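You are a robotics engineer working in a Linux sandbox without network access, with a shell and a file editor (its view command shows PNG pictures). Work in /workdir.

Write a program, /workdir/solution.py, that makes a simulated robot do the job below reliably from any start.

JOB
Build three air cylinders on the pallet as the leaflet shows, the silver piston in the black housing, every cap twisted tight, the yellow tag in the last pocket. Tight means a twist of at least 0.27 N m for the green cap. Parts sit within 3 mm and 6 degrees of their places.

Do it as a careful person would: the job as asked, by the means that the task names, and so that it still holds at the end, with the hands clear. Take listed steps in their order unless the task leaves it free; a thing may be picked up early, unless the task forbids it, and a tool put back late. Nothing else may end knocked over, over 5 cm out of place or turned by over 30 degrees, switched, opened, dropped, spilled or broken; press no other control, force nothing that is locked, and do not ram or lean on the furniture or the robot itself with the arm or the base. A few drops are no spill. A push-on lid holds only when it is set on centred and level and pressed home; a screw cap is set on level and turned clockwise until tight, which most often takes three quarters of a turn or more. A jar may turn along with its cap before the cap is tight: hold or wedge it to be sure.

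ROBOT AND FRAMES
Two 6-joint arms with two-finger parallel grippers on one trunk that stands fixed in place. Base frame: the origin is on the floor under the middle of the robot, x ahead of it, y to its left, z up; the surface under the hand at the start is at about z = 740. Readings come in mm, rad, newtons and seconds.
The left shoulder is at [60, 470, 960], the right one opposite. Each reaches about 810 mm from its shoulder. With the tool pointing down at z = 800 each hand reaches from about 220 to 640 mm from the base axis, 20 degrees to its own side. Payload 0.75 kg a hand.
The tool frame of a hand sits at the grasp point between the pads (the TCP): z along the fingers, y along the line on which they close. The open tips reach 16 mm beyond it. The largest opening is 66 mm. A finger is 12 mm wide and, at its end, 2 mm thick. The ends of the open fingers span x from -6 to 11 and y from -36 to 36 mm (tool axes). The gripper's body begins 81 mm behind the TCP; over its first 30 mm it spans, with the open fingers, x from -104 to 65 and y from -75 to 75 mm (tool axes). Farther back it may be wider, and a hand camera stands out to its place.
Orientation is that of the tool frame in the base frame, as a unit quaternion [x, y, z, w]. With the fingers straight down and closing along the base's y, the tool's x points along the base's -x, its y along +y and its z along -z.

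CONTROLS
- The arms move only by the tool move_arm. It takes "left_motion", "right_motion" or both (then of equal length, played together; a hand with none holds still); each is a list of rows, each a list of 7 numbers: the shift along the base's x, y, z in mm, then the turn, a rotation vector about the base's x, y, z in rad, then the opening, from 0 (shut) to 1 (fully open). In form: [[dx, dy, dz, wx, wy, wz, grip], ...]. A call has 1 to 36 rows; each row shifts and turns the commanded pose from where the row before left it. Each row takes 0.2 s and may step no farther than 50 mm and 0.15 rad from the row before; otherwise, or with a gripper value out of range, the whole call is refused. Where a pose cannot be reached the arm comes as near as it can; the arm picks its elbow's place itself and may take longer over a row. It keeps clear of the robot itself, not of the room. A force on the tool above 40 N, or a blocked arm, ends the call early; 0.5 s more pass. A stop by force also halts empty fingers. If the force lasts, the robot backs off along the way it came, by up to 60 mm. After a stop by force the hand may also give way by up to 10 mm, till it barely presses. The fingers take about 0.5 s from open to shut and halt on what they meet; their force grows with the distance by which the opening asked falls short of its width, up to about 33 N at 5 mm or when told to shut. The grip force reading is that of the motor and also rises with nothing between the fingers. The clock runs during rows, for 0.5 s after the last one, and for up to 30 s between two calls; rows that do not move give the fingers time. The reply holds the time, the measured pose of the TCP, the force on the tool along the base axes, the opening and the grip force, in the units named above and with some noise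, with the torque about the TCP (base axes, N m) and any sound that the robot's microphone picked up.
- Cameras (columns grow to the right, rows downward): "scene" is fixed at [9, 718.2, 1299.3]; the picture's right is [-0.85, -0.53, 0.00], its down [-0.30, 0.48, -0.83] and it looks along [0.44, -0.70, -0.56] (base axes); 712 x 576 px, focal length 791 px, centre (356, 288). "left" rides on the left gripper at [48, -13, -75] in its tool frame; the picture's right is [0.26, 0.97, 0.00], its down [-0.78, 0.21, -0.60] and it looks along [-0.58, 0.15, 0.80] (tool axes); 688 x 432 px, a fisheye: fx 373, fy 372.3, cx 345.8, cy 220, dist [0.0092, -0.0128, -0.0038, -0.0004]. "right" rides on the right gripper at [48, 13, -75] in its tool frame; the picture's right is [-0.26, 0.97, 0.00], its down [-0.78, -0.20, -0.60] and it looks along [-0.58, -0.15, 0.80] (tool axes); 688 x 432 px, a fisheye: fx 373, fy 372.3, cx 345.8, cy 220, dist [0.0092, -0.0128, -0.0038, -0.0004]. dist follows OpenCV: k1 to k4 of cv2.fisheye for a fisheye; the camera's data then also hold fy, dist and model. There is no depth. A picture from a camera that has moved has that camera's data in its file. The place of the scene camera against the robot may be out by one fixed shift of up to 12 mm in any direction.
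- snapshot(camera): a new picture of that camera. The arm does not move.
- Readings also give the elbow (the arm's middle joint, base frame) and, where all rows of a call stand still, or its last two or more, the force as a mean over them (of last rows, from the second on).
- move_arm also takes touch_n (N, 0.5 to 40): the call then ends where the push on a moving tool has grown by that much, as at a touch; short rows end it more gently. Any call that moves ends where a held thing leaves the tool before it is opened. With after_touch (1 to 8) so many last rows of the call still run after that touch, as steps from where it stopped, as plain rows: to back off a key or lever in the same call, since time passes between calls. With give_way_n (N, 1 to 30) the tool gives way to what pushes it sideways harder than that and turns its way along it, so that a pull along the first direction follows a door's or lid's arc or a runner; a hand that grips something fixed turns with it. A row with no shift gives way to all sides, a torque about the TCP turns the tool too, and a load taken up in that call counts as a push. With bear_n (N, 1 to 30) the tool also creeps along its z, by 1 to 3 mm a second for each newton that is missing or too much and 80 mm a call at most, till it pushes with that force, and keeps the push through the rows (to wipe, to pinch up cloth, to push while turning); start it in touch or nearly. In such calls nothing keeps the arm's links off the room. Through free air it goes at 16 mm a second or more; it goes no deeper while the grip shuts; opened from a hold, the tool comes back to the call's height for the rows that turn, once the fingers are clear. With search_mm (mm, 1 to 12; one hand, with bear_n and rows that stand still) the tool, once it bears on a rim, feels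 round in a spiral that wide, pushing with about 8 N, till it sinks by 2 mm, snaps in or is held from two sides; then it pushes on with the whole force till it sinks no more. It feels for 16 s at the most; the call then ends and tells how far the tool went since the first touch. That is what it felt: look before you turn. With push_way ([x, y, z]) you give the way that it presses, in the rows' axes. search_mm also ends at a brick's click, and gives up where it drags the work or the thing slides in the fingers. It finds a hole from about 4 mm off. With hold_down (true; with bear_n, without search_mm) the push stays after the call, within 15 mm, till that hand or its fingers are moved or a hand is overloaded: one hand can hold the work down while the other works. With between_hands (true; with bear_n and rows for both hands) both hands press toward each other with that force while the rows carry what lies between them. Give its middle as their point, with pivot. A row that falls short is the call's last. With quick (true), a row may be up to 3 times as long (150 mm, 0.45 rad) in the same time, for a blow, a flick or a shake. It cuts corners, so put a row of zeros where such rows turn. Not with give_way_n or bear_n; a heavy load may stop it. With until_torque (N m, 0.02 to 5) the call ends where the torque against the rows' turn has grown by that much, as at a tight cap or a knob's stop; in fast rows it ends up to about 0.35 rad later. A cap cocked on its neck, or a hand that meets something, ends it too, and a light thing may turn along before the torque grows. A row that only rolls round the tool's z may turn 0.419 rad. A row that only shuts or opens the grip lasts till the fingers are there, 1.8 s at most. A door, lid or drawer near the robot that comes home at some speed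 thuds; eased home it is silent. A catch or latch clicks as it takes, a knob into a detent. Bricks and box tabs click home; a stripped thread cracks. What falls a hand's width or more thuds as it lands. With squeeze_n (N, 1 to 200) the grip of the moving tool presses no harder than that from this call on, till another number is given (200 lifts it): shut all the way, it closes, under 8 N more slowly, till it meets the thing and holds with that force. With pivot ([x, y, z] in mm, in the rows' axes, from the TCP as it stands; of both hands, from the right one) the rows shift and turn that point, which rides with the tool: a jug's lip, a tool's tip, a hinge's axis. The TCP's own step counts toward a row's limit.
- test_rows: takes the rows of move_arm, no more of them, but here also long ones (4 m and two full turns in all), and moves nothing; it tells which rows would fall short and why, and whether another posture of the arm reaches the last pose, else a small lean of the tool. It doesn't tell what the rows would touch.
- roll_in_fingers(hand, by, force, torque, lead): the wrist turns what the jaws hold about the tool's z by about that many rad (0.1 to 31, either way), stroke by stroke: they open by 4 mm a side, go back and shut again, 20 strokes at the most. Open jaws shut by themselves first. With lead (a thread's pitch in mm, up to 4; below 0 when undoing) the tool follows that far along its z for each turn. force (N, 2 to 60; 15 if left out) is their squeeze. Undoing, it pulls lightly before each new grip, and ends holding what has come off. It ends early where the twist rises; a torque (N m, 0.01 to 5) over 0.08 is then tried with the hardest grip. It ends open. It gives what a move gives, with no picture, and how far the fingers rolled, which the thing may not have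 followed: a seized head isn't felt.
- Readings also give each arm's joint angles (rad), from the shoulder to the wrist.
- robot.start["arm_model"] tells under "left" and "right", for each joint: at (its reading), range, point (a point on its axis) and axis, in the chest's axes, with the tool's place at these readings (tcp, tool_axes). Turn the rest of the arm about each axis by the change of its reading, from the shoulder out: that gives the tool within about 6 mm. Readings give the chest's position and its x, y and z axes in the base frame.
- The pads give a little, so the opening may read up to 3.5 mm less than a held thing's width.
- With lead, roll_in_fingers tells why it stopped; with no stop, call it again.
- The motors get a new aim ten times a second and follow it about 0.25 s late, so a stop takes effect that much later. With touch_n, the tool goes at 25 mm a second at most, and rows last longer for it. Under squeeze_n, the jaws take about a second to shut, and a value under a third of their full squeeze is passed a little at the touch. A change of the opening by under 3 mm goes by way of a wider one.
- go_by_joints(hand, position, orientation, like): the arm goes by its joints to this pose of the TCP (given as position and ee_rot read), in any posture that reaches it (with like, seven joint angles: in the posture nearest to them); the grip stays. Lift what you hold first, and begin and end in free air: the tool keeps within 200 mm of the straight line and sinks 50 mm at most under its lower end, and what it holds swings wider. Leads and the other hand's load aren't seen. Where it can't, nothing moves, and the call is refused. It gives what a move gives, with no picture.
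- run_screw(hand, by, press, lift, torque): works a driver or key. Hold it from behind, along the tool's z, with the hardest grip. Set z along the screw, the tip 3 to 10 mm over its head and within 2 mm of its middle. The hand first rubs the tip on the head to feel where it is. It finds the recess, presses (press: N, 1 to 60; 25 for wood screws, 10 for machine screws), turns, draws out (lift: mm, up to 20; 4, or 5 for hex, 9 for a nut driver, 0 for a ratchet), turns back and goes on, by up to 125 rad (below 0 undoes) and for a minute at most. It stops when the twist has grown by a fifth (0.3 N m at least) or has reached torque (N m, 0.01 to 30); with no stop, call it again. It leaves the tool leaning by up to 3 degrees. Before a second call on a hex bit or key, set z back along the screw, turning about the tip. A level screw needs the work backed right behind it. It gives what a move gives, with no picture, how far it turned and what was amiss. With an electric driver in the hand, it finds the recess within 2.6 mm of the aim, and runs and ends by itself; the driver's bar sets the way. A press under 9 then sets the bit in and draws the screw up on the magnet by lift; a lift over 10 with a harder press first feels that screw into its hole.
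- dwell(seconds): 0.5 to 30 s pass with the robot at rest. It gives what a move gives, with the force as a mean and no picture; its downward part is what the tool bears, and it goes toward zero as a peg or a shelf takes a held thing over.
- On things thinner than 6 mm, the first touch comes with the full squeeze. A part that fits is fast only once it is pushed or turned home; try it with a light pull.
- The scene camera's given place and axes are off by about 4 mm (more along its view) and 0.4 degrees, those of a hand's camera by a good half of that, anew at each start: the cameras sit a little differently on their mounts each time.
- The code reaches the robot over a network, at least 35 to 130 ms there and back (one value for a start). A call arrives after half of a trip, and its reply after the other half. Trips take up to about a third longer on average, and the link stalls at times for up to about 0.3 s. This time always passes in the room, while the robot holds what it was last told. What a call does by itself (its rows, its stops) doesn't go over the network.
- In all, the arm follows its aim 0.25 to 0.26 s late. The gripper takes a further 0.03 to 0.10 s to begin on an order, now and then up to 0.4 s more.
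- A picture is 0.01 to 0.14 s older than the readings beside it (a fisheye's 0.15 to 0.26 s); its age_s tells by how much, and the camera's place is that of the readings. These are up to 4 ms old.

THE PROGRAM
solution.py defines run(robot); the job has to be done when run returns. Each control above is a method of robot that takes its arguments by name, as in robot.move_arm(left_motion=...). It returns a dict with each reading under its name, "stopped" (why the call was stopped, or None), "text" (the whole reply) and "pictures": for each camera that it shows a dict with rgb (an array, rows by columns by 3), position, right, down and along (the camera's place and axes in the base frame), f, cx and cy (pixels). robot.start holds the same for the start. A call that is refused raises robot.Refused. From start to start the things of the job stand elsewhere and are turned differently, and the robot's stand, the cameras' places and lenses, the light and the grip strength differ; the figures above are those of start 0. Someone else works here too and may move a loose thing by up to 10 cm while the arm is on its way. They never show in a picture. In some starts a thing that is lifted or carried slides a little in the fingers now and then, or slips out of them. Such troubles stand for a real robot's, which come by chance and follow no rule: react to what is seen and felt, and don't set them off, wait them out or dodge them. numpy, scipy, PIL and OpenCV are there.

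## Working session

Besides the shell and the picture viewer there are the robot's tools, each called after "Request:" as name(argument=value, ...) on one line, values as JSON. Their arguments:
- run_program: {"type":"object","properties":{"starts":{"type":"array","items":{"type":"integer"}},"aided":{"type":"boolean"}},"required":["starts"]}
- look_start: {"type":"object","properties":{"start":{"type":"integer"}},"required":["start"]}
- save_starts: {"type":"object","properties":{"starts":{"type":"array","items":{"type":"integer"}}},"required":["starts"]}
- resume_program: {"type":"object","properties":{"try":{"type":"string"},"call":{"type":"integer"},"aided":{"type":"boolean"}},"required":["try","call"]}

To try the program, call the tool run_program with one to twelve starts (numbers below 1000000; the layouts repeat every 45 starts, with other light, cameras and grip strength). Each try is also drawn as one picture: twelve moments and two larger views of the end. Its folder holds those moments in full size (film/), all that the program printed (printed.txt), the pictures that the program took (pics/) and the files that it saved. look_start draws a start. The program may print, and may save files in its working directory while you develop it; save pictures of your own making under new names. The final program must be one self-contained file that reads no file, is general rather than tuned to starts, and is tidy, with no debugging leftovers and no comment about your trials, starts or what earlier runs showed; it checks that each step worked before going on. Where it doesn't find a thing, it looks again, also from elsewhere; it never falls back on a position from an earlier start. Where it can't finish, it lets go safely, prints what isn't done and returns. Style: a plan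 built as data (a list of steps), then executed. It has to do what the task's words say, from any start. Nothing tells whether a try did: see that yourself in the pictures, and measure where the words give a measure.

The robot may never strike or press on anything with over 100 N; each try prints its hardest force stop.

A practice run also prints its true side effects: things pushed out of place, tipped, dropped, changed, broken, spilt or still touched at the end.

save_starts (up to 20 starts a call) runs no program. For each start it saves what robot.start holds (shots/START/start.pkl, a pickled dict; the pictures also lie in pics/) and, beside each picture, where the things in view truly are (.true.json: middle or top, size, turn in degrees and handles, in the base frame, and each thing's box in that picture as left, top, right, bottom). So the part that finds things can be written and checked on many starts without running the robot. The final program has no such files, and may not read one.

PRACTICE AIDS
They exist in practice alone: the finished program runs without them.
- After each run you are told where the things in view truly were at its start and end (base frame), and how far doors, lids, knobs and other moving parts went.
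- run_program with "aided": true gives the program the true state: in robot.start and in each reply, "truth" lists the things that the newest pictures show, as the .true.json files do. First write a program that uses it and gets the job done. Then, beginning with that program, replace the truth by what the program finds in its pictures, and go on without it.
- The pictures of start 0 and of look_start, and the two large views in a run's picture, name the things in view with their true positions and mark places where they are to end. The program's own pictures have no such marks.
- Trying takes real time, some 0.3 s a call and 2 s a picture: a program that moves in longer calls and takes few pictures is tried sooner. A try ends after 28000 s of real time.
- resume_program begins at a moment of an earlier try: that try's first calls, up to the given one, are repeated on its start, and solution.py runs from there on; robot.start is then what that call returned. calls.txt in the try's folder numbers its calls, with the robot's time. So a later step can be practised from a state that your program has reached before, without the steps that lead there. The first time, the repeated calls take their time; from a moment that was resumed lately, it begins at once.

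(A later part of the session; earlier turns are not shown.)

```bash
cd /workdir && cat src/h_bench.py
```

```text
# Where each hand takes the pictures of a survey: x, y to its own side, heading to its own side and lean in degrees.
SURVEY = {"left": [(250, 280, -15, -10), (380, 280, -5, -10), (500, 220, -45, -5),
                   (400, 100, -10, -10), (250, 110, 5, -10)],
          "right": [(250, 210, -15, -10), (380, 210, -5, -10), (500, 150, -45, -5),
                    (400, 40, -10, -10), (250, 50, 5, -10)]}
SURVEY_HEIGHT, TRAVEL_HEIGHT, LOOKOUT_HEIGHT = 940.0, 838.0, 812.0


class Bench:
    """The robot's two arms and all that is known about the things in front of it."""

    def __init__(self, robot, kinds):
        self.arms = [Arm(robot, "right"), Arm(robot, "left")]
        self.arms[0].other, self.arms[1].other = self.arms[::-1]
        self.calibration = Calibration(self.arms)
        self.wanted = list(kinds)
        self.loose, self.holders, self.cloth = [], [], []
        self.filled = {pocket: [] for pocket in POCKETS}
        self.ledges = {pocket: (0.0, 0.0) for pocket in POCKETS}  # how clearly they showed, and their yaw there
        self.leaflet = self.area = None
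        self.parked, self.tight, self.misses, self.failures = set(), set(), [], []

    # ---- what is where

    def note_fitted(self, kind, pocket):
        self.wanted.remove(kind)
        self.filled[pocket].append(kind)
        self.loose = [part for part in self.loose if part.kind in self.wanted]

    def note_lifted(self, pocket):
        """From now on, what is in the pocket counts as one loose cylinder."""
        self.filled[pocket], self.ledges[pocket] = [], (0.0, 0.0)
        self.wanted.append(CYLINDER)
        self.loose.append(Part(CYLINDER, pose(self.pocket(pocket) + CYLINDER.seat * UP), PALLET_TOP + CYLINDER.seat))

    def note_apart(self, kinds):
        """Looks for these parts in place of the loose cylinder."""
        self.wanted = [kind for kind in self.wanted if kind is not CYLINDER] + kinds
        self.loose = [part for part in self.loose if part.kind in self.wanted]
        self.look_again(kinds)

    # ---- room

    @property
    def pallet(self):
        return self.calibration.pallet

    @property
    def pallet_block(self):
        return Block(self.pallet[:3, 3], PALLET_TOP, PALLET_CORNER, PALLET_HALF, yaw_of(self.pallet))

    def pocket(self, name):
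        return carry(self.pallet, [*POCKETS[name], 0])

    def gaps(self, pocket):
        """The yaw of the gaps between the ledges of the housing in this pocket, up to a third of a turn."""
        return yaw_of(self.pallet) + self.ledges[pocket][1] + THIRD / 2

    def top_in(self, pocket):
        return PALLET_TOP + max([kind.seat + kind.height for kind in self.filled[pocket]], default=0)

    def blocks(self, but=()):
        """All that is in the way, but for these parts and for what stands in these pockets."""
        runners = replace(self.pallet_block, top=RUNNERS_TOP, radius=0.0, half=RUNNERS_HALF)
        blocks = [TRUNK, self.pallet_block, runners, *self.holders, *self.cloth]
        blocks += [Block(holder.centre, PEG_TOP, 4, np.where(holder.half > 40, holder.half - 15, 0), holder.yaw)
                   for holder in self.holders]
        blocks += [Block(self.pocket(name), self.top_in(name), RADIUS) for name in POCKETS
                   if self.filled[name] and name not in but]
        for part in self.loose:
            if part not in but:
                size = part.kind.radius if part.upright else np.hypot(part.kind.radius, part.kind.height / 2)
                blocks.append(Block(part.middle, 2 * part.middle[2] - part.level + 4 * (not part.upright), size + 1))
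        return np.array([block.row for block in blocks])

    def clearance(self, arm, tool, opening, blocks):
        """How near the hand comes to anything, less an allowance that grows toward its wrist."""
        local = hand_points(arm.side, round(opening))
        points, behind = carry(tool, local), TIP[2] - local[:, 2]
        room = np.maximum((points - self.leaflet[:3, 3]) @ self.leaflet[:3, 2], points[:, 2] - LEAFLET_TOP) - 4
        room = np.where(behind > 35, np.minimum(room, points[:, 2] - TABLE), room)
        near = blocks[distances(points[::8], blocks).min(0) < 50]
        if len(near):
            low = points[:, 2] < near[:, -1].max() + 15
            room[low] = np.minimum(room[low], distances(points[low], near).min(1))
        return np.min(room - np.minimum(0.05 * behind, 5))

    def free_spots(self, part, count=9):
        """Places on the bare table, well apart, at which this part can be set down."""
        cells = MAP[::6, ::6].reshape(-1, 2)
        room = beside(cells[:, None], *self.blocks([part]).T[:-1]).min(1)
        room = np.minimum(room, -(cells - self.leaflet[:2, 3]) @ unit(self.leaflet[:2, 1]) - 15) - part.kind.radius
        room[(cells @ self.area[:, :2].T + self.area[:, 2]).max(1) > -part.kind.radius] = 0
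        liking = np.where(room > 12, np.minimum(room, 50) - 0.04 * norm(cells - [350, 0]), -np.inf)
        spots = []
        while len(spots) < count and liking.max() > -np.inf:
            spots.append(np.r_[cells[np.argmax(liking)], TABLE])
            liking[norm(cells - spots[-1][:2]) < 55] = -np.inf
        return spots

    # ---- getting about

    def travel(self, arm, goal, rest=1, alone=True):
        """Takes the hand up, over everything and down to the goal, once the other hand is out of the way."""
        if alone:
            self.park(arm.other)
        self.parked.discard(arm)
        for height, bow in ((0, 0), (30, 30), (70, 70)):
            up, across, down = arm.route(goal, TRAVEL_HEIGHT + height, bow)
            rooms = (self.clearance(arm, arm.forward(joints), MAX_OPENING, np.array([TRUNK.row])) for joints in across)
            if self.leaflet is None or all(room > 4 for room in rooms):
                break
        path = [arm.backward(arm.read)]
        for joints in up + across + down:
            if abs(joints - path[-1]).max() > 1e-4:
                path.append(joints)
        if path[1:]:
            arm.follow(path[1:], rest)

    @property
    def working(self):
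        return min(self.arms, key=lambda arm: arm in self.parked)

    def park(self, arm):
        if arm not in self.parked:
            self.travel(arm, pose([270, 400 * arm.side, 1000], tool_axes(-15 * DEG * arm.side, 0)), rest=0, alone=False)
            self.parked.add(arm)

    # ---- looking

    def look(self, arm):
        view = arm.look()
        self.calibration.follow(view)
        view.screens = self.holders + [self.pallet_block]
        return view

    def see_pallet(self, view, least=30):
        """Corrects the pallet's pose and the arm's errors by what the view shows of the pallet."""
        bare = copy.copy(view)
        bare.screens = []
        for name in POCKETS:
            if self.filled[name]:
                bare.hide(self.pocket(name) + np.r_[ring(RADIUS, 0), ring(RADIUS, self.top_in(name) - PALLET_TOP)], 3)
        empty = [name for name in POCKETS if not self.filled[name]]
        fit = self.calibration.learn(bare, pallet_outline(empty), least=least)
        view.camera = bare.camera
        return fit

    def see_pocket(self, view, pocket):
        """The middle of the pocket, or that of the housing in it, at the level of the pallet's top."""
        self.calibration.loosen_pallet(0.5, 0.3 * DEG)
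        dev.keep('pocket', view, pocket=pocket, pallet=self.pallet, filled={k: [x.name for x in v] for k, v in self.filled.items()})  #DBG
        seen = self.see_pallet(view)
        kind = (self.filled[pocket] + [POCKET])[0]
        fit = locate(view, kind, pose(self.pocket(pocket) + kind.seat * UP), 4 if seen and kind is POCKET else 12,
                     0.4 if seen else 1.0, 0.003)
        middle = fit.frame[:3, 3] - kind.seat * UP
        dev.log('  pocket', seen and (seen.matched, seen.shown), fit.matched, fit.shown, middle - self.pocket(pocket), self.calibration.state[:3] * [1, 1, 57.3])  #DBG
        if fit.matched < 20 or fit.share < 0.3:
            if seen and kind is POCKET:
                return self.pocket(pocket)
            raise Setback(f"the {pocket} pocket is not to be seen")
        self.calibration.follow_pallet(self.pocket(pocket), middle)
        return middle

    def sits(self, view, kind, pocket):
        """Whether the view shows the part in its place; a cap may stand proud. Also notes the housing's ledges."""
        bare, outer = copy.copy(view), self.filled[pocket][0] if kind.drop else kind
        bare.hide(self.pocket(pocket) + np.r_[ring(RADIUS, 0), ring(RADIUS, CYLINDER_HEIGHT + PROUD)], 3)
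        self.calibration.loosen_pallet(0.5, 0.3 * DEG)
        self.see_pallet(bare)
        view.camera = bare.camera
        expected = pose(self.pocket(pocket) + outer.seat * UP)
        fit = locate(view, outer, expected, 10, 1.5, 0.06 if kind is CAP else 0.03, (0, PROUD))
        off, coloured = twist_between(expected, fit.frame), 1.0
        if kind.drop:
            shifts = np.mgrid[-2.5:2.6:0.5, -2.5:2.6:0.5, 0:1].reshape(3, -1).T
            crown = view.project(carry(fit.frame, kind.crown + UP * (kind.seat - outer.seat)))
            colours = sample(view.colour, crown + view.drift(fit.frame[:3, 3], shifts))
            coloured = kind.colour.covers(colours).mean(1).max()
        if outer.height == HOUSING_HEIGHT:
            yaw, clear = turn_of_marks(view, fit.frame, 16.3, HOUSING_HEIGHT, 11)
            self.ledges[pocket] = max(self.ledges[pocket], (clear, yaw - yaw_of(self.pallet)))
        dev.log(dev.n(), ' check', kind.name, fit.matched, fit.shown, off * [1, 1, 1, 57, 57, 57], '%.2f' % coloured, dev.theta(expected[:3, 3]) if kind in (CAP, CYLINDER) else dev.near(expected[:3, 3], 35))  #DBG
        dev.keep('check', view, kind=kind.name, outer=outer.name, expected=expected, frame=fit.frame)  #DBG
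        aside, higher, tilt = (7, PROUD + 2.5, 11 * DEG) if kind is CAP else (10 if kind.drop else 5, 2.2, 3.5 * DEG)
        return (fit.share > 0.4 and norm(off[:2]) < aside and off[2] < higher and norm(off[3:5]) < tilt
                and coloured > 0.7 and not (kind.drop and covers_tube(view, kind, fit.frame)))

    def inspect(self, arm, kind, pocket):
        """Whether the part sits in its place, as the hand sees it from where it is and then from above.

        A spring that leans toward the camera looks seated, so it takes two views to be sure of one.
        """
        needed = 1 + (kind is SPRING) - self.sits(self.look(arm), kind, pocket)
        eye = (arm.tool @ arm.mount)[:3, 3]
        others = [(hand, tool) for hand, tool in self.overheads(self.pocket(pocket) + UP * HOUSING_HEIGHT)
                  if norm((tool @ hand.mount)[:3, 3] - eye) > 35][:3]
        while 0 < needed <= len(others):
            arm, tool = others.pop(0)
            self.travel(arm, tool)
            needed -= self.sits(self.look(arm), kind, pocket)
        return needed == 0

    def overheads(self, target):
        """Hands with poses from which their cameras look steeply down on the target, the easiest first."""
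        above, options, blocks = np.r_[target[:2], max(target[2] + 35, LOOKOUT_HEIGHT)], [], self.blocks()
        for arm, swing in itertools.product(self.arms, (0, -40, 40, -80, 80)):
            tools = [pose(above - axes @ (TIP + [-5, 0, 0]), axes)
                     for axes in (tool_axes(arm.bearing(target) + swing * DEG, lean * DEG) for lean in (0, 10, 20, 30))]
            options += [(arm, tool) for tool in sorted(tools, key=arm.strain)
                        if arm.strain(tool) < 25 and self.clearance(arm, tool, 66, blocks) > 2][:1]
        return sorted(options, key=lambda row: row[0].strain(row[1]))

    def vantage(self, view, swing):
        """A pose from which the hand that took this view sees the most of the pallet."""
        arm, probe, centre = view.arm, copy.copy(view), self.pallet[:3, 3]
        points = carry(self.pallet, pallet_outline(POCKETS)[:, 0])
        heading = arm.bearing(centre) + swing

        def worth(tool):
            probe.camera = tool @ arm.mount
            if tool[0, 3] < 235 or arm.strain(tool) > 8:
                return -1
            away = probe.eye - centre
            return probe.shows(probe.project(points), 25).mean() * away[2] / norm(away) ** 1.5

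        return max((pose([*(centre - back * rot_z(heading)[:, 0])[:2], height], tool_axes(heading, lean * DEG))
                    for back in range(20, 280, 20) for height in (880, 910) for lean in (-10, 0, 10, 20)), key=worth)

    def find_pallet(self, views):
        """Finds the pallet in the views, then looks at it closely with each hand. Returns these further views."""
        score, guess = spot_pallet(views, 18)
        if score < 3:
            raise Setback("the pallet is not to be seen")
        self.calibration.set_pallet(guess, 15, 5 * DEG)
        closer = []
        for arm in self.arms[::-1]:
            for swing in (25, -25, 0, 45):
                self.travel(arm, self.vantage(next(view for view in views if view.arm is arm), swing * DEG))
                view = arm.look()
                self.calibration.follow(view)
                score, start = spot_pallet([view], 4, self.pallet)
                if score > 1.5 and self.calibration.learn(view, pallet_outline(POCKETS, label=False), start):
                    closer.append(view)
                dev.log('vantage', arm.name, score, len(closer), self.calibration.state[:3])  #DBG
                if sum(view.arm is arm for view in closer) == 2:
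                    break
            else:
                raise Setback(f"the {arm.name} hand does not make out the pallet")
        for view in views + closer:
            view.arm.place(view)
        turned = self.pallet @ pose([0, 0, 0], rot_z(np.pi))
        if print_on_label(views + closer, turned) > print_on_label(views + closer, self.pallet):
            self.calibration.state[2] += np.pi
        return closer

    def overviews(self, count):
        """Pictures of the whole table by both hands, from slightly other places for each count."""
        views, offset = [], 22 * rot_z(2.4 * count)[:2, 0] * bool(count)
        for arm in self.arms:
            arm.want_opening(MAX_OPENING)
            for x, y, heading, lean in SURVEY[arm.name]:
                self.travel(arm, pose([x + offset[0], arm.side * y + offset[1], SURVEY_HEIGHT],
                                      tool_axes(arm.side * heading * DEG, lean * DEG)))
                views.append(arm.look())
        return views

    def settle(self, views, closer=()):
        """Learns from the views what they show of the pallet, and places them all by what is then known."""
        for view in views:
            self.calibration.follow(view)
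            self.see_pallet(view, least=40)
        self.calibration.forget_passing([*views, *closer])

    def note_parts(self, views, kinds):
        """Notes anew where the parts of these kinds lie."""
        for view in views:
            view.hide(carry(self.leaflet, box_corners((-320, 320), (0, LEAFLET_LENGTH), (0, 1))), 2)
            view.hide(carry(self.pallet, pallet_outline([])[:, 0] * [1.1, 1, 1]), 4)
            view.screens = self.holders + [self.pallet_block]
        self.loose = [part for part in self.loose if part.kind not in kinds]
        for kind in sorted(set(kinds), key=lambda kind: (-kind.radius, -kind.least_score, kind.name)):
            parts, count = [], self.wanted.count(kind)
            for tilts in (kind.tilts, kind.fallen):
                if tilts and sum(part.believed for part in parts) < count:
                    parts += self.search(views, kind, tilts, count + 5)
            parts.sort(key=lambda part: -part.score)
            self.loose += [part for k, part in enumerate(parts)
                           if all(norm(part.middle - other.middle) > 1.7 * kind.radius for other in parts[:k])][:count]
        dev.log('loose', *[f'\n  {p.kind.name} {p.middle} tilt {tilt_of(p.frame) / DEG:.0f} {p.score:.2f}' for p in self.loose if p.kind in kinds])  #DBG

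    def note_area(self):
        """Notes the sides of the area that is sure to be table, since things stand all round it."""
        points = [carry(self.pallet, ring(100, 0))]
        points += [carry(part.frame, part.kind.rims) for part in self.loose if part.upright and part.score > 0.4]
        points += [carry(pose([*holder.centre, TABLE], rot_z(holder.yaw)),
                         box_corners(*np.outer([*holder.half, 0], [-1, 1]))) for holder in self.holders]
        self.area = ConvexHull(np.concatenate(points)[:, :2]).equations

    def survey(self, attempt):
        """Makes out the fingers, the pallet, the leaflet, the holders and the parts."""
        views = self.overviews(attempt)
        for arm in self.arms:
            arm.find_fingers([view for view in views if view.arm is arm])
        closer = self.find_pallet(views)
        self.settle(views, closer)
        views += closer
        self.leaflet = find_leaflet(views, self.pallet)
        for view in views:
            view.hide(carry(self.leaflet, box_corners((-320, 320), (0, LEAFLET_LENGTH), (0, 1))), 2)
        self.holders, self.cloth = find_holders(views), find_cloth(views)
        self.note_parts(views, self.wanted)
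        self.note_area()

    def look_again(self, kinds, missed=None):
        """Looks over the table for the parts of these kinds, after one has fallen or was not at its place."""
        self.misses.append(missed)
        views = self.overviews(len(self.misses))
        self.calibration.loosen_pallet(1, 0.5 * DEG)
        self.settle(views)
        self.note_parts(views, kinds)

    def levels_at(self, place, kind):
        """The heights on which a part near this place may rest. What seemed a cylinder may be a cap on a housing."""
        off_holder = min([holder.aside(place) for holder in self.holders], default=99)
        off_pallet = self.pallet_block.aside(place)
        housings = [miss.level + HOUSING_HEIGHT for miss in self.misses
                    if miss and miss.kind is CYLINDER and norm(miss.middle[:2] - place) < RADIUS]
        return ([TABLE] * int(off_holder > -10 and off_pallet > -12) + [PALLET_TOP] * int(off_pallet < 3)
                + [PEG_TOP if kind is CAP else HOLDER_TOP] * int(off_holder < 4) + housings[-1:] * (kind is CAP))

    def search(self, views, kind, tilts, count):
        """The parts of this kind that the views show at these tilts, where no other thing is known to be.

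        What has been missed at a close look counts for less.
        """
        heights, allowed = np.full(MAP.shape[:2], TABLE), (MAP - self.leaflet[:2, 3]) @ self.leaflet[:2, 1] < 0
        for block in self.holders + [self.pallet_block]:
            heights[block.aside(MAP) < 0] = block.top
        taken = [Block(self.pocket(name), 0, RADIUS + 4) for name in POCKETS if self.filled[name]]
        taken += [Block(part.middle, 0, part.kind.radius + 3) for part in self.loose
                  if part.kind is not kind and part.score > 0.4]
        allowed &= TRUNK.aside(MAP) > 8
        for block in taken:
            allowed &= block.aside(MAP) > 0
        found = []
        for place in likely_places(views, kind, heights, allowed, count):
            levels = self.levels_at(place, kind)
            spot = np.r_[place, levels[0] + kind.height / 2]
            near = [view for view in sorted(views, key=lambda view: norm(spot - view.eye))
                    if view.shows(view.project(spot), 8) and norm(spot - view.eye) < 2 * (view.eye - spot)[2]][:4]
            if near:
                part = Part(kind, None, TABLE, -np.inf)
                for level in levels:
                    postures = kind.postures(place, level, tilts, spins=1)
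                    score, frame = best_frame(near, kind, postures, 4 if kind is SPRING else 11)
                    if score > part.score:
                        part = Part(kind, frame, level, score)
                if part.believed and all(block.aside(part.middle) > 0 for block in taken):
                    part.score *= 0.6 ** sum(miss.kind is kind and norm(miss.middle - part.middle) < 12
                                             for miss in self.misses if miss)
                    found.append(part)
        return found
```

```bash
cd /workdir && cat src/i_planner.py
```

```text
# ---------------------------------------------------------------------------- choosing how to move a part

LEANS, LYING_LEANS = np.arange(-20, 41, 10) * DEG, np.arange(-50, 61, 10) * DEG
STEEP_LEANS, HEADINGS = LYING_LEANS[abs(LYING_LEANS) > 35 * DEG], np.arange(0, 360, 15) * DEG
FINE_LEANS, FINE_HEADINGS = np.arange(-25, 56, 5) * DEG, np.arange(0, 360, 5) * DEG
GAP = 9.0  # by how much the open fingers are wider than the part
DETOUR = 6.0  # the cost of setting a part down on the way
RIM = PALLET_TOP - POCKET_DEPTH + HOUSING_HEIGHT
NUDGE_HEIGHT = RIM + 3.5


def pinch_point(lean):
    """The point of the tips that meets the axis of a standing part: toward their lower corner if they lean."""
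    return TIP + [3.5 * np.clip(lean / (30 * DEG), -1, 1), 0, 0]


def tool_at(point, heading, lean):
    axes = tool_axes(heading, lean)
    return pose(point - axes @ pinch_point(lean), axes)


def lowest_tip(tool):
    return carry(tool, FINGER_BODY[:4])[:, 2].min()


def backed_off(tool, distance=30.0):
    """The pose drawn back along the fingers by this distance at least, and till they are above all parts."""
    return tool @ pose([0, 0, -max(distance, (LOOKOUT_HEIGHT - lowest_tip(tool)) / -tool[2, 2])])


@dataclass
class Grasp:
    """A pose of a hand round a part. Its cost is at least that of the arm's posture, and more for want of room."""
    bench: Bench
    blocks: np.ndarray
    arm: Arm
    tool: np.ndarray
    width: float
    entry: float = 0.0  # how far the tips come down beside the part
    extra: float = 0.0

    @property
    def lean(self):
        return heading_and_lean(self.tool)[1]

    def least(self):
        strain = self.arm.strain(self.tool)
        if strain > 25:
            return np.inf
        failures = sum(self.resembles(other) for other in self.bench.failures)
        return strain + self.extra + (self.lean / (28 * DEG)) ** 2 + 4 * failures

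    def resembles(self, other):
        twist = twist_between(self.tool, other.tool)
        return other.arm is self.arm and norm(twist[:3]) < 25 and norm(twist[3:]) < 25 * DEG

    def drift(self):
        """Where the hand is, as seen from this pose, when the tips pass the part's top on their way down."""
        return self.arm.hover(self.tool, self.entry)[:3, 3] - self.tool[:3, 3]

    @property
    def opening(self):
        return min(self.width + GAP + 2 * abs(self.drift @ self.tool[:3, 1]), MAX_OPENING)

    def cost(self):
        tools = [self.tool, shifted(self.tool, self.drift)] if self.entry else [self.tool]
        if self.tool[0, 2] > 0.1:
            tools += stretch(self.tool, backed_off(self.tool), 40)
        room = min(self.bench.clearance(self.arm, tool, self.opening, self.blocks) for tool in tools)
        return self.least + (max(7 - room, 0) / 2) ** 2 + 30 * max(0.5 - room, 0) if room > -4 else np.inf


@dataclass
class Move:
    """A part is taken, and put into its pocket or, if there is a spot, down on the table."""
    pick: Grasp = None
    put: Grasp = None
    spot: np.ndarray = None
    extra: float = 0.0

    @property
    def least(self):
        return self.pick.least + self.put.least + self.extra if self.pick else np.inf

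    @property
    def cost(self):
        return self.pick.cost + self.put.cost + self.extra if self.pick else np.inf


def cheapest(options):
    best = Move()
    for option in sorted(options, key=lambda option: option.least):
        if option.least >= best.cost:
            break
        if option.cost < best.cost:
            best = option
    return best


def possible(grasps):
    """Those of the grasps that can be made, the easiest first."""
    return sorted((grasp for grasp in grasps if grasp.least < np.inf and grasp.cost < np.inf),
                  key=lambda grasp: grasp.cost)


class Planner:
    """Finds the easiest next move on a part's way to its pocket."""

    def __init__(self, bench, part, pocket):
        self.bench, self.part, self.pocket, self.kind = bench, part, pocket, part.kind
        self.inertia = 1.0
        self.blocks = bench.blocks(but=[part, pocket] if part.level > PALLET_TOP else [part])
        foot = bench.pocket(pocket) + UP * (self.kind.seat + self.kind.drop)
        self.in_pocket = self.standing_grasps(foot, 0, bench.blocks(but=[part, pocket]))

    def standing_grasps(self, foot, entry, blocks, leans=LEANS, headings=HEADINGS):
        """For each arm and lean, the grasps at all headings."""
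        point = foot + UP * (self.kind.height - self.kind.grip_depth)
        return [[Grasp(self.bench, blocks, arm, tool_at(point, heading, lean), self.kind.width, entry)
                 for heading in headings] for arm in self.bench.arms for lean in leans]

    def lying_grasps(self, frame, level, leans, grips):
        """The grasps on the part as it lies or stands upside down, with the tips on its bed or well round it."""
        along, upturned = np.arctan2(frame[1, 2], frame[0, 2]), tilt_of(frame) > UPTURNED - 30 * DEG
        top = frame[2, 3] + self.kind.depth_under(-frame[:3, :3])
        for (height, width, askew), heading, lean in itertools.product(
                grips, HEADINGS if upturned else (along, along + np.pi), leans):
            axes = tool_axes(heading + askew, lean)
            tool = pose(carry(frame, UP * height) - axes @ (pinch_point(lean) if upturned else TIP), axes)
            if not upturned:
                tool = shifted(tool, axes[:, 2] * min((lowest_tip(tool) - level - 0.5) / np.cos(lean), 9))
            for arm in self.bench.arms:
                yield Grasp(self.bench, self.blocks, arm, tool, width, top - lowest_tip(tool))

    @staticmethod
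    def pairings(picks, puts, turns=range(len(HEADINGS))):
        """The picks and puts by the same arm at the same lean, their headings one of these steps apart."""
        return [Move(pick, put_row[(k + step) % len(put_row)]) for pick_row, put_row in zip(picks, puts)
                for k, pick in enumerate(pick_row) if pick.least < np.inf for step in turns]

    def from_present_posture(self, picks):
        """The picks, each dearer by how far the hand has to turn for it."""
        turns = ((pick, norm(pick.tool[:3, :3] - pick.arm.read[:3, :3]).max()) for pick in picks)
        return [replace(pick, extra=self.inertia * min(1.0, swing / (30 * DEG))) for pick, swing in turns]

    def spots(self):
        """Free spots on the table, each with the grasps there and the cost of going on from it."""
        spots = self.bench.free_spots(self.part)
        tables = [self.standing_grasps(spot, self.kind.grip_depth, self.blocks) for spot in spots]
        return sorted(((spot, table, DETOUR + cheapest(self.pairings(table, self.in_pocket)).cost)
                       for spot, table in zip(spots, tables)), key=lambda row: row[2])

    def next_move(self, direct=True, detours=True):
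        """The fingers close square to the axis of a part that stands askew, and a cap is turned to meet its gaps."""
        if not self.part.upright:
            return self.move_lying() if detours else Move()
        picks = self.standing_grasps(self.part.frame[:3, 3], self.kind.grip_depth, self.blocks)
        picks = [[replace(pick, extra=pick.extra + 400 * (pick.tool[:3, 1] @ self.part.frame[:3, 2]) ** 2)
                  for pick in self.from_present_posture(row)] for row in picks]
        turns = range(len(HEADINGS))
        if self.kind is CAP:
            first = round((self.bench.gaps(self.pocket) - yaw_of(self.part.frame)) / HEADINGS[1])
            turns = range(first, first + len(HEADINGS), len(HEADINGS) // 3)
        moves = [cheapest(self.pairings(picks, self.in_pocket, turns) if direct else [])]
        if detours and moves[0].cost > DETOUR + 3 and self.kind is not CYLINDER:
            moves += [replace(cheapest(self.pairings(picks, table)), spot=spot, extra=onward)
                      for spot, table, onward in self.spots]
            if cheapest(moves).cost > DETOUR + 10:
                picks = sum(self.standing_grasps(self.part.frame[:3, 3], self.kind.grip_depth, self.blocks,
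                                                 FINE_LEANS, FINE_HEADINGS), [])
                for pick in possible(self.from_present_posture(picks))[:4]:
                    moves += [move for move, _ in self.set_downs(pick, pick.lean, 0)]
        return cheapest(moves)

    def set_downs(self, pick, lean, extra, count=5):
        """The moves that set the part down at the best spots with this lean, each with the part's frame there."""
        held = inverse(pick.tool) @ self.part.frame
        for (spot, _, onward), heading in itertools.product(self.spots[:count], HEADINGS[::2]):
            frame = self.kind.resting(tool_axes(heading, lean) @ held[:3, :3], spot, TABLE)
            put = Grasp(self.bench, self.blocks, pick.arm, frame @ inverse(held), pick.width)
            if lowest_tip(put.tool) > TABLE - 1:
                yield Move(pick, put, spot, onward + extra), frame

    def crosswise(self, before):
        """The easiest grasp, low round the part on its housing, that closes across this earlier one."""
        foot = np.r_[self.bench.pocket(self.pocket)[:2], NUDGE_HEIGHT + self.kind.grip_depth - self.kind.height]
        grasps = sum(self.standing_grasps(foot, 0, self.blocks), [])
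        best = cheapest(replace(grasp, extra=12 * (grasp.tool[:3, 1] @ before.tool[:3, 1]) ** 2) for grasp in grasps)
        return best if best.cost < np.inf else before

    def way_out(self, load):
        """The easiest move that sets down the part, which this load holds, as it now sits in the fingers."""
        self.part.frame = load.frame
        pick = Grasp(self.bench, self.blocks, load.arm, load.arm.tool, load.width)
        leans = [pick.lean] + [lean for lean in FINE_LEANS if abs(lean - pick.lean) < self.kind.rights_itself]
        moves = [move for lean in leans for move, _ in self.set_downs(pick, lean, (lean - pick.lean) ** 2 * 20)]
        return min(moves, key=lambda move: move.put.cost + min(move.extra, 50), default=Move())

    def short_of_righted(self, lean, pick, frame):
        """How far the part, taken in this frame by this pick, is from its next posture on the way to standing once
        the hand has that lean. Up to 1 it will tip over into that posture."""
        kind = self.kind
        goal = max(tilt for tilt in kind.tilts + kind.fallen if tilt < kind.off_upright(frame) - 25 * DEG)
        reached = kind.off_upright(tool_axes(0, lean) @ pick.tool[:3, :3].T @ frame[:3, :3])
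        return abs(reached - goal) / kind.rights_itself

    def steep_pick(self, frame):
        """The easiest grasp from which the hand can right the part if it lies like this on the table."""
        return cheapest(grasp for grasp in self.lying_grasps(frame, TABLE, STEEP_LEANS, self.kind.lying_grips[:1])
                        if min(self.short_of_righted(lean, grasp, frame) for lean in STEEP_LEANS) < 1)

    def move_lying(self):
        """Rights the part or, where there is no room to take it steeply enough, lays it down elsewhere."""
        kind = self.kind
        picks = possible(self.from_present_posture(
            self.lying_grasps(self.part.frame, self.part.level, LYING_LEANS, kind.lying_grips)))
        moves = []
        for lean in LYING_LEANS:
            shorts = [(pick, self.short_of_righted(lean, pick, self.part.frame))
                      for pick in picks if pick.width == kind.width]
            for pick, short in [(pick, short) for pick, short in shorts if short < 1][:6]:
                moves += [move for move, _ in self.set_downs(pick, lean, 4 * short ** 2)]
        for pick in picks[:3]:
            if cheapest(moves).cost > pick.cost + 3 * DETOUR + 8:
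                by_its_ends = abs(pick.tool[:3, 1] @ self.part.frame[:3, 2]) > 0.7
                for move, frame in self.set_downs(pick, 0 if by_its_ends else pick.lean, DETOUR + 9, None):
                    if move.put.cost < np.inf:
                        moves.append(replace(move, extra=move.extra + self.steep_pick(kind.settled(frame, TABLE)).cost))
        return cheapest(moves)
```

```bash
cd /workdir && cat src/j_handling.py src/l_job.py
```

```text
# ---------------------------------------------------------------------------- handling a part

# Where a part is tried, from the middle of its place as that is seen.
SEARCH = [np.zeros(3)] * 2 + [1.1 * rot_z(k * 144 * DEG)[:, 0] for k in range(5)]


def with_marks(view, frame):
    """A cap's frame, turned so that its x points at one of its marks."""
    yaw, clear = turn_of_marks(view, frame, 15, CAP_HEIGHT, 4)
    dev.log('  marks %.0f %.2f' % (yaw / DEG, clear))  #DBG
    return frame @ pose([0, 0, 0], rot_z(yaw - yaw_of(frame))) if clear > CLEAR_MARKS else frame


def without(view, kind, frame):
    """The view with what this part covers marked as hidden."""
    view = copy.copy(view)
    view.hide(carry(frame, kind.rims), 4)
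    return view


@dataclass
class Load:
    """A part in a hand, with its frame in the tool's."""
    arm: Arm
    part: Part
    held: np.ndarray
    width: float

    @property
    def frame(self):
        return self.arm.tool @ self.held

    def upright_at(self, foot, tool, yaw=None):
        """The pose, turned much like this one, at which the part stands upright with its foot there."""
        axes = turn(np.cross(tool[:3, :3] @ self.held[:3, 2], UP)) @ tool[:3, :3]
        if yaw is not None:
            axes = rot_z(wrap(yaw - yaw_of(axes @ self.held[:3, :3]), THIRD)) @ axes
        return pose(foot - axes @ self.held[:3, 3], axes)

    @property
    def is_held(self):
        return self.width - 3.5 < self.arm.opening < self.width + 2

    def feel(self):
        if not self.is_held:
            raise Setback(f"the {self.arm.name} hand does not hold the {self.part.kind.name}")

    def see(self, view):
        """Corrects where the part sits in the fingers. It has slid down in them if it then fits the view far better."""
        self.feel()
        kind, frame = self.part.kind, self.frame
        dev.keep('held', view, kind=kind.name, frame=frame)  #DBG
        lift, margin = (0.2, 0.2) if kind.drop else (1.0, 0.1)
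        fits = [locate(view, kind, shifted(frame, -slide * UP), 5, lift, 0.025) for slide in (0, 3, 6, 9, 12)
                if slide < kind.grip_depth + 2]
        fit = max(fits, key=lambda fit: fit.share + margin * (fit is fits[0]))
        dev.log('  held' if fit is fits[0] else '  SLID', kind.name, fit.matched, fit.shown, twist_between(self.held, inverse(self.arm.tool) @ fit.frame) * [1, 1, 1, 57, 57, 57], (inverse(self.arm.tool) @ fit.frame)[:3, 3])  #DBG
        self.held = inverse(self.arm.tool) @ (with_marks(view, fit.frame) if kind is CAP else fit.frame)


class Handler:
    """Takes parts up, sets them down and puts them into their places."""

    def __init__(self, bench):
        self.bench = bench
        self.load = self.tried = None  # what is held, and the grasp that was tried last

    def sight(self, view, part):
        """Finds the part in a close view, near where it is thought to be. Returns whether it is there.

        A cap that shows no marks is upside down. Which end of a fallen housing is which does not show from above.
        """
        kind, places, reach = part.kind, [part.middle], 13
        dev.keep('sight', view, kind=kind.name, frame=part.frame, level=part.level)  #DBG
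        if kind is SPRING:
            places, reach = likely_places([view], kind, part.level, norm(MAP - part.middle[:2]) < 18, 2), 4
        usual = [frame for place in places for frame in kind.postures(place, part.level, kind.tilts)]
        fallen = kind.postures(part.middle, part.level, kind.fallen) if kind is CAP or not part.upright else []
        fallen = [frame for frame in fallen if kind is CYLINDER or frame[:2, 2] @ part.frame[:2, 2] > -0.5]
        for frames in filter(None, (usual, fallen)):
            score, frame = best_frame([view], kind, frames, reach)
            dev.log(' sight', kind.name, '%.2f' % score, kind.middle(frame), kind.middle(frame) - part.middle, round(tilt_of(frame) / DEG), dev.near(part.middle))  #DBG
            if score > kind.least_score:
                part.frame, part.score = frame, max(part.score, score)
                if self.refine(view, part, 2.0) and not (kind.colour is GREENISH and part.upright
                                                         and green_all_round(view, part.frame, kind.height)):
                    return True
        return False

    @staticmethod
    def refine(view, part, doubt):
        """Fits the part's frame to the view and returns whether it fits. A part that has fallen may stand askew."""
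        if part.kind is CYLINDER and part.upright:
            fit = locate_capped(view, part.frame, 2 * doubt)
        else:
            fit = refit(view, part.kind, part.frame, doubt, 0.2 if part.kind.drop else doubt,
                        0.003 if part.upright else 0.04, (6, 4, 3, 2.5))
            if fit.share < 0.6 and part.upright and not part.kind.drop:
                askew = refit(view, part.kind, part.frame, 3, 3, 0.12, (10, 6, 4, 3, 2.5))
                fit = askew if askew.share > max(fit.share + 0.3, 0.65) else fit
                dev.log('  ASKEW' if fit is askew else '  not askew', askew.matched, askew.shown, round(tilt_of(askew.frame) / DEG))  #DBG
        dev.log('  refine', fit.matched, fit.shown, twist_between(part.frame, fit.frame) * [1, 1, 1, 57, 57, 57], part.kind.middle(fit.frame))  #DBG
        part.frame = with_marks(view, fit.frame) if part.kind is CAP else fit.frame
        return fit.share > 0.35

    def approach(self, planner, direct):
        """Brings a hand over the part and looks, till what it sees bears a move out. None if it finds no such move."""
        move, part = planner.next_move(direct), planner.part
        overheads = self.bench.overheads(part.middle)
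        for _ in range(4):
            if move.pick:
                arm, lookout = move.pick.arm, backed_off(move.pick.tool)
                dev.log(dev.n(), 'plan', part.kind.name, '%.1f' % move.cost, move.pick.arm.name, np.array(heading_and_lean(move.pick.tool) + heading_and_lean(move.put.tool)) / DEG, move.spot)  #DBG
            elif overheads:
                arm, lookout = overheads.pop(0)
                dev.log(dev.n(), 'no plan', part.kind.name)  #DBG
            else:
                break
            self.tried = move.pick
            arm.want_opening(MAX_OPENING)
            self.bench.travel(arm, lookout)
            if not self.sight(self.bench.look(arm), part):
                return None
            move = planner.next_move(direct)
            if move.pick and move.pick.arm is arm and norm(twist_between(lookout, move.pick.tool)[3:]) < 18 * DEG:
                return move
            planner.inertia *= 3
        return None

    def pick(self, part, grasp):
        """Takes the part and lifts it a little. Returns whether the fingers have found it."""
        self.tried, arm, seen = grasp, grasp.arm, part.middle
        arm.want_opening(grasp.opening)
        arm.move(arm.hover(grasp.tool, grasp.entry + 8), step=15, rest=1)
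        if not self.refine(self.bench.look(arm), part, 1.0):
            raise Setback(f"the {part.kind.name} is no longer under the hand")
        point = pinch_point(grasp.lean)
        target = carry(grasp.tool, point) + part.middle - seen
        arm.line_up(point, target, 0.7)
        path = arm.sink(point, target[2] - 3.5 * part.lying)
        arm.drive(arm.course(path), path[-1])
        arm.relax()
        dev.log(dev.n(), ' pick error', carry(arm.tool, point) - target, 'opening %.1f' % arm.opening)  #DBG
        if not part.lying and abs(carry(arm.tool, point) - target)[2] > (1.3 if part.kind is CAP else 2.5):
            arm.line_up(point, target, 1.0, by=ELBOW, tries=4)
            arm.relax()
            dev.log(dev.n(), ' pick error', carry(arm.tool, point) - target)  #DBG
            if (carry(arm.tool, point) - target)[2] > part.kind.grip_depth / 2:
                self.let_go(arm, grasp.opening)
                raise Setback(f"the fingers do not get far enough down beside the {part.kind.name}")
        arm.set_opening(0)
        held = inverse(arm.tool) @ part.frame
        held[1, 3] -= part.kind.middle(held)[1]
        dev.log(dev.n(), ' shut %.1f' % arm.opening, held[:3, 3])  #DBG
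        self.load = Load(arm, part, held, grasp.width)
        if not self.load.is_held:
            self.let_go(arm, grasp.opening)
            return False
        self.bench.loose.remove(part)
        arm.move(shifted(arm.tool, 14 * UP), step=5, trust=0)
        return True

    def let_go(self, arm, opening):
        """Opens the fingers and draws them back to where the camera sees the part.

        Tips that cannot open are in a bore, which they would lift, so they are eased out of it first.
        """
        self.load = None
        arm.relax()
        arm.set_opening(opening)
        for _ in range(3):
            if arm.opening < opening - 3:
                dev.log(dev.n(), ' BLOCKED', arm.opening, opening)  #DBG
                arm.set_opening(arm.opening - 3.5)
                arm.move(shifted(arm.tool, 4 * UP), step=2)
                arm.set_opening(opening)
        tool = arm.tool
        arm.move(shifted(tool, 16 * UP), step=6)
        arm.move(backed_off(tool, 35))
        arm.set_opening(MAX_OPENING)

    def set_down(self, put, spot):
        self.tried, load, kind = put, self.load, self.load.part.kind
        self.bench.travel(load.arm, backed_off(put.tool))
        load.see(self.bench.look(load.arm))
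        axes = put.tool[:3, :3] @ load.held[:3, :3]
        tool = kind.resting(axes, spot, TABLE) @ inverse(load.held)
        load.arm.move(shifted(tool, 8 * UP), step=15)
        load.arm.move(shifted(tool, -3 * UP), step=3, trust=0)
        dev.log(dev.n(), ' set down', twist_between(tool, load.arm.tool)[:3], 'tilt %.0f' % (tilt_of(load.frame) / DEG), load.arm.force)  #DBG
        load.part.frame, load.part.level = kind.settled(tool @ load.held, TABLE), TABLE
        self.bench.loose.append(load.part)
        self.let_go(load.arm, min(2 * kind.radius + GAP + 4, MAX_OPENING))

    def insert(self, put, pocket):
        """Lowers the load into its place and lets go; where it sticks, tries again round about."""
        self.tried, load, arm, kind = put, self.load, self.load.arm, self.load.part.kind
        yaw = self.bench.gaps(pocket) if kind is CAP else None
        mouth = self.bench.pocket(pocket) + UP * kind.mouth
        for attempt, aside in enumerate(SEARCH):
            lookout = load.upright_at(mouth, put.tool, yaw) @ pose([-10 - 8 * (kind is CAP), 0, -42])
            if attempt:
                arm.move(shifted(arm.tool, 12 * UP), lookout, step=10, rest=1)
                self.bench.calibration.loosen_pallet(1.5, 0.7 * DEG)
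            else:
                self.bench.travel(arm, lookout)
            view = self.bench.look(arm)
            bare = without(view, kind, load.frame)
            mouth = self.bench.see_pocket(bare, pocket) + UP * kind.mouth
            view.camera = bare.camera
            load.see(view)
            aside = aside + dev.offset(kind, pocket)  #DBG
            if self.push_in(load.upright_at(mouth + aside, put.tool, yaw), mouth + aside):
                return self.let_go(arm, put.opening)
        raise Setback(f"the {kind.name} does not go in")

    def nudge(self, grasp, part, pocket):
        """Shuts the fingers loosely about the housing's axis, so that a part stuck there is centred and falls in."""
        arm, point = grasp.arm, pinch_point(grasp.lean)
        self.bench.travel(arm, backed_off(grasp.tool, 40))
        view = self.bench.look(arm)
        view.hide(carry(part.frame, np.r_[ring(10, 0), ring(12, part.kind.height)]))
        target = np.r_[self.bench.see_pocket(view, pocket)[:2], NUDGE_HEIGHT]
        arm.want_opening(2 * RADIUS)
        arm.move(arm.hover(shifted(grasp.tool, target - carry(grasp.tool, point)), part.kind.height + 4), step=15)
        arm.line_up(point, target, 0.5)
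        path = arm.sink(point, target[2])
        arm.drive(arm.course(path), path[-1])
        arm.relax()
        arm.set_opening(grasp.width + 0.7)
        dev.log(dev.n(), ' nudged', carry(arm.tool, point) - target, arm.opening, arm.name, np.array(heading_and_lean(grasp.tool)) / DEG)  #DBG
        self.let_go(arm, 2 * RADIUS)

    def push_in(self, tool, mouth):
        """Takes the load's foot to the mouth and down from there. Returns whether it may be let go.

        A piston or spring that catches on the edge of the bore slides in once it is free, and a cap is seated later.
        """
        load, arm, kind, foot = self.load, self.load.arm, self.load.part.kind, self.load.held[:3, 3]
        arm.move(arm.hover(tool, 8), step=10)
        arm.line_up(foot, mouth + 0.8 * UP, 0.4)
        dev.log('  lined', (lambda q: arm.place_of(q, foot) - mouth)(arm.sink(foot, mouth[2])[-1]))  #DBG
        path = arm.sink(foot, mouth[2] - (2.5 if kind is CAP else 4), step=3)
        arm.drive(arm.course(path), path[-1], trust=0)
        dev.log('  sunk', load.frame[:3, 3] - mouth, arm.force, 'lean %.0f' % (heading_and_lean(tool)[1] / DEG))  #DBG
        load.feel()
        depth = mouth[2] - load.frame[2, 3]
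        if kind.drop and depth > 2.5:
            rim = mouth[2] - kind.mouth + RIM - PALLET_TOP
            further = np.clip(lowest_tip(arm.tool) - rim - 2.5, 0, 9 - depth)
            arm.move(shifted(arm.tool, -further * UP), step=2.5, trust=0)
        if kind.mouth:
            return True
        if -2 < depth < POCKET_DEPTH - 0.5:
            arm.move(shifted(arm.tool, mouth - load.frame[:3, 3] - UP * (POCKET_DEPTH + 2.5)), step=2.5, trust=0)
        dev.log(dev.n(), ' pushed', kind.name, load.frame[:3, 3] - mouth, arm.force)  #DBG
        return mouth[2] - load.frame[2, 3] > 2.4


# ---------------------------------------------------------------------------- the job

@dataclass(frozen=True)
class Step:
    action: str
    kind: Kind
    pocket: str

    def __str__(self):
        return f"{self.action} the {self.kind.name} ({self.pocket} pocket)"


CYLINDERS = {"back left": (RED_HOUSING, BLACK_PISTON, SPRING),
             "back right": (BLACK_HOUSING, SILVER_PISTON, SPRING),
             "front right": (SILVER_HOUSING, BLACK_PISTON, SPRING)}
PLAN = ([Step("fit", kinds[layer], pocket) for layer in range(3) for pocket, kinds in CYLINDERS.items()]
        + [step for pocket in CYLINDERS for step in (Step("fit", CAP, pocket), Step("tighten", CYLINDER, pocket))]
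        + [Step("fit", TAG, "front left")])
TRIES, NUDGES = 8, 4


def repair(pocket):
    """The steps that put a cylinder together again after it has fallen apart."""
    shell, *inner = CYLINDERS[pocket]
    return ([Step("clear", kind, pocket) for kind in (CAP, *inner)] + [Step("fit", shell, pocket)]
            + [Step("refit", kind, pocket) for kind in inner] + [Step("fit", CAP, pocket)])


class Builder:
    """Carries out the steps of the plan and checks each."""

    def __init__(self, robot):
        self.bench = Bench(robot, [step.kind for step in PLAN if step.action == "fit"])
        self.handler = Handler(self.bench)
        self.left = list(PLAN)

    def choose(self, kind, pocket):
        """The planner for that loose part of this kind which is the easiest to fit, or is already over the pocket."""
        planners = [Planner(self.bench, part, pocket) for part in self.bench.loose if part.kind is kind]
        return min(planners, default=None,
                   key=lambda planner: (planner.part.level <= PALLET_TOP, planner.next_move(detours=False).cost))

    def take(self, kind, planner, direct=True):
        """Takes up the planner's part and returns the move to go on with. Where that fails, looks over the table."""
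        move = planner and self.handler.approach(planner, direct)
        if not (move and self.handler.pick(planner.part, move.pick)):
            self.bench.look_again([kind], planner and planner.part)
            raise Setback(f"no {kind.name} could be taken where one had been seen")
        return move

    def fetch(self, kind, pocket):
        """Takes a part of this kind into a hand that can put it into the pocket. Returns the grasp for that."""
        planner = self.choose(kind, pocket)
        for _ in range(5):
            move = self.take(kind, planner)
            if move.spot is None:
                return move.put
            self.handler.set_down(move.put, move.spot)
            planner = Planner(self.bench, planner.part, pocket)
        raise Setback(f"the {kind.name} does not come within reach")

    def put_in(self, kind, pocket, put):
        """Puts the held part into its place and looks whether it sits. One that should fall in is helped along."""
        bench = self.bench
        self.handler.insert(put, pocket)
        part = Part(kind, pose(bench.pocket(pocket) + kind.mouth * UP), PALLET_TOP + kind.mouth)
        nudges = NUDGES if kind.drop else 0
        while not bench.inspect(put.arm, kind, pocket):
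            dev.log('RESULT', False, dev.near(bench.pocket(pocket) + 10 * UP, 45))  #DBG
            if not nudges:
                bench.loose.append(part)
                raise Setback(f"the {kind.name} does not sit in its place")
            put, nudges = Planner(bench, part, pocket).crosswise(put), nudges - 1
            self.handler.nudge(put, part, pocket)
        dev.log('RESULT', True, dev.near(bench.pocket(pocket) + 10 * UP, 45))  #DBG
        bench.note_fitted(kind, pocket)

    def fit(self, kind, pocket):
        self.put_in(kind, pocket, self.fetch(kind, pocket))

    def refit(self, kind, pocket):
        """Fits the part unless it has stayed in its housing."""
        if self.bench.inspect(self.bench.working, kind, pocket):
            self.bench.note_fitted(kind, pocket)
        else:
            self.fit(kind, pocket)

    def clear(self, kind, pocket):
        """Moves a part of this kind that has fallen on the pallet to the table."""
        for part in [part for part in self.bench.loose if part.kind is kind and part.level > PEG_TOP and part.believed]:
            move = self.take(kind, Planner(self.bench, part, pocket), direct=False)
            self.handler.set_down(move.put, move.spot)

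    def tighten(self, kind, pocket):
        """Lifts the cylinder out, tightens its cap between both hands and puts it back."""
        bench = self.bench
        if bench.filled[pocket]:
            bench.note_lifted(pocket)
        elif pocket not in bench.tight and not any(part.kind is kind and part.believed for part in bench.loose):
            self.left[:0] = repair(pocket)
            bench.note_apart([*CYLINDERS[pocket], CAP])
            raise Setback("it has fallen apart")
        put = self.fetch(kind, pocket)
        if pocket not in bench.tight:
            Twister(self.handler, pocket, CYLINDERS[pocket][0]).tighten()
        self.put_in(kind, pocket, put)

    def recover(self):
        """Sets down what is still held, or looks where it has fallen."""
        bench, load = self.bench, self.handler.load
        if load and load.is_held:
            move = Planner(bench, load.part, self.left[0].pocket).way_out(load)
            if move.put is None:
                raise Setback(f"there is no room to set the {load.part.kind.name} down")
            self.handler.set_down(move.put, move.spot)
        elif load:
            self.handler.load = None
            bench.travel(load.arm, load.arm.raised(load.arm.tool, TRAVEL_HEIGHT))
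            bench.look_again([load.part.kind])

    def work(self):
        """Surveys the bench and carries out the steps that are left, till one has failed too often."""
        persist(self.bench.survey, 3)
        setbacks = collections.Counter()
        while self.left and setbacks[self.left[0]] < TRIES:
            step = self.left[0]
            dev.log('=====', step, dev.clock())  #DBG
            try:
                getattr(self, step.action)(step.kind, step.pocket)
                self.left.pop(0)
            except Setback as reason:
                print(f"{step}: {reason}")
                dev.log(dev.n(), 'SETBACK', reason)  #DBG
                setbacks[step] += 1
                self.bench.failures += [self.handler.tried] if self.handler.tried else []
                persist(lambda attempt: self.recover(), 4)

    def withdraw(self):
        """Leaves both hands empty and clear of the work, about where they were at first."""
        self.recover()
        for arm in self.bench.arms:
            self.bench.park(arm)
        for arm in self.bench.arms:
            self.bench.travel(arm, arm.home, alone=False)


def run(robot):
    robot = dev.start(robot)  #DBG
    builder = Builder(robot)
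    dev.prepare(builder)  #DBG
    for stage in (builder.work, builder.withdraw):
        try:
            stage()
        except (Setback, robot.Refused) as reason:
            print(reason)
    for step in builder.left:
        print("not done:", step)
    dev.log('GAVE UP' if builder.left else 'done', dev.clock())  #DBG
```

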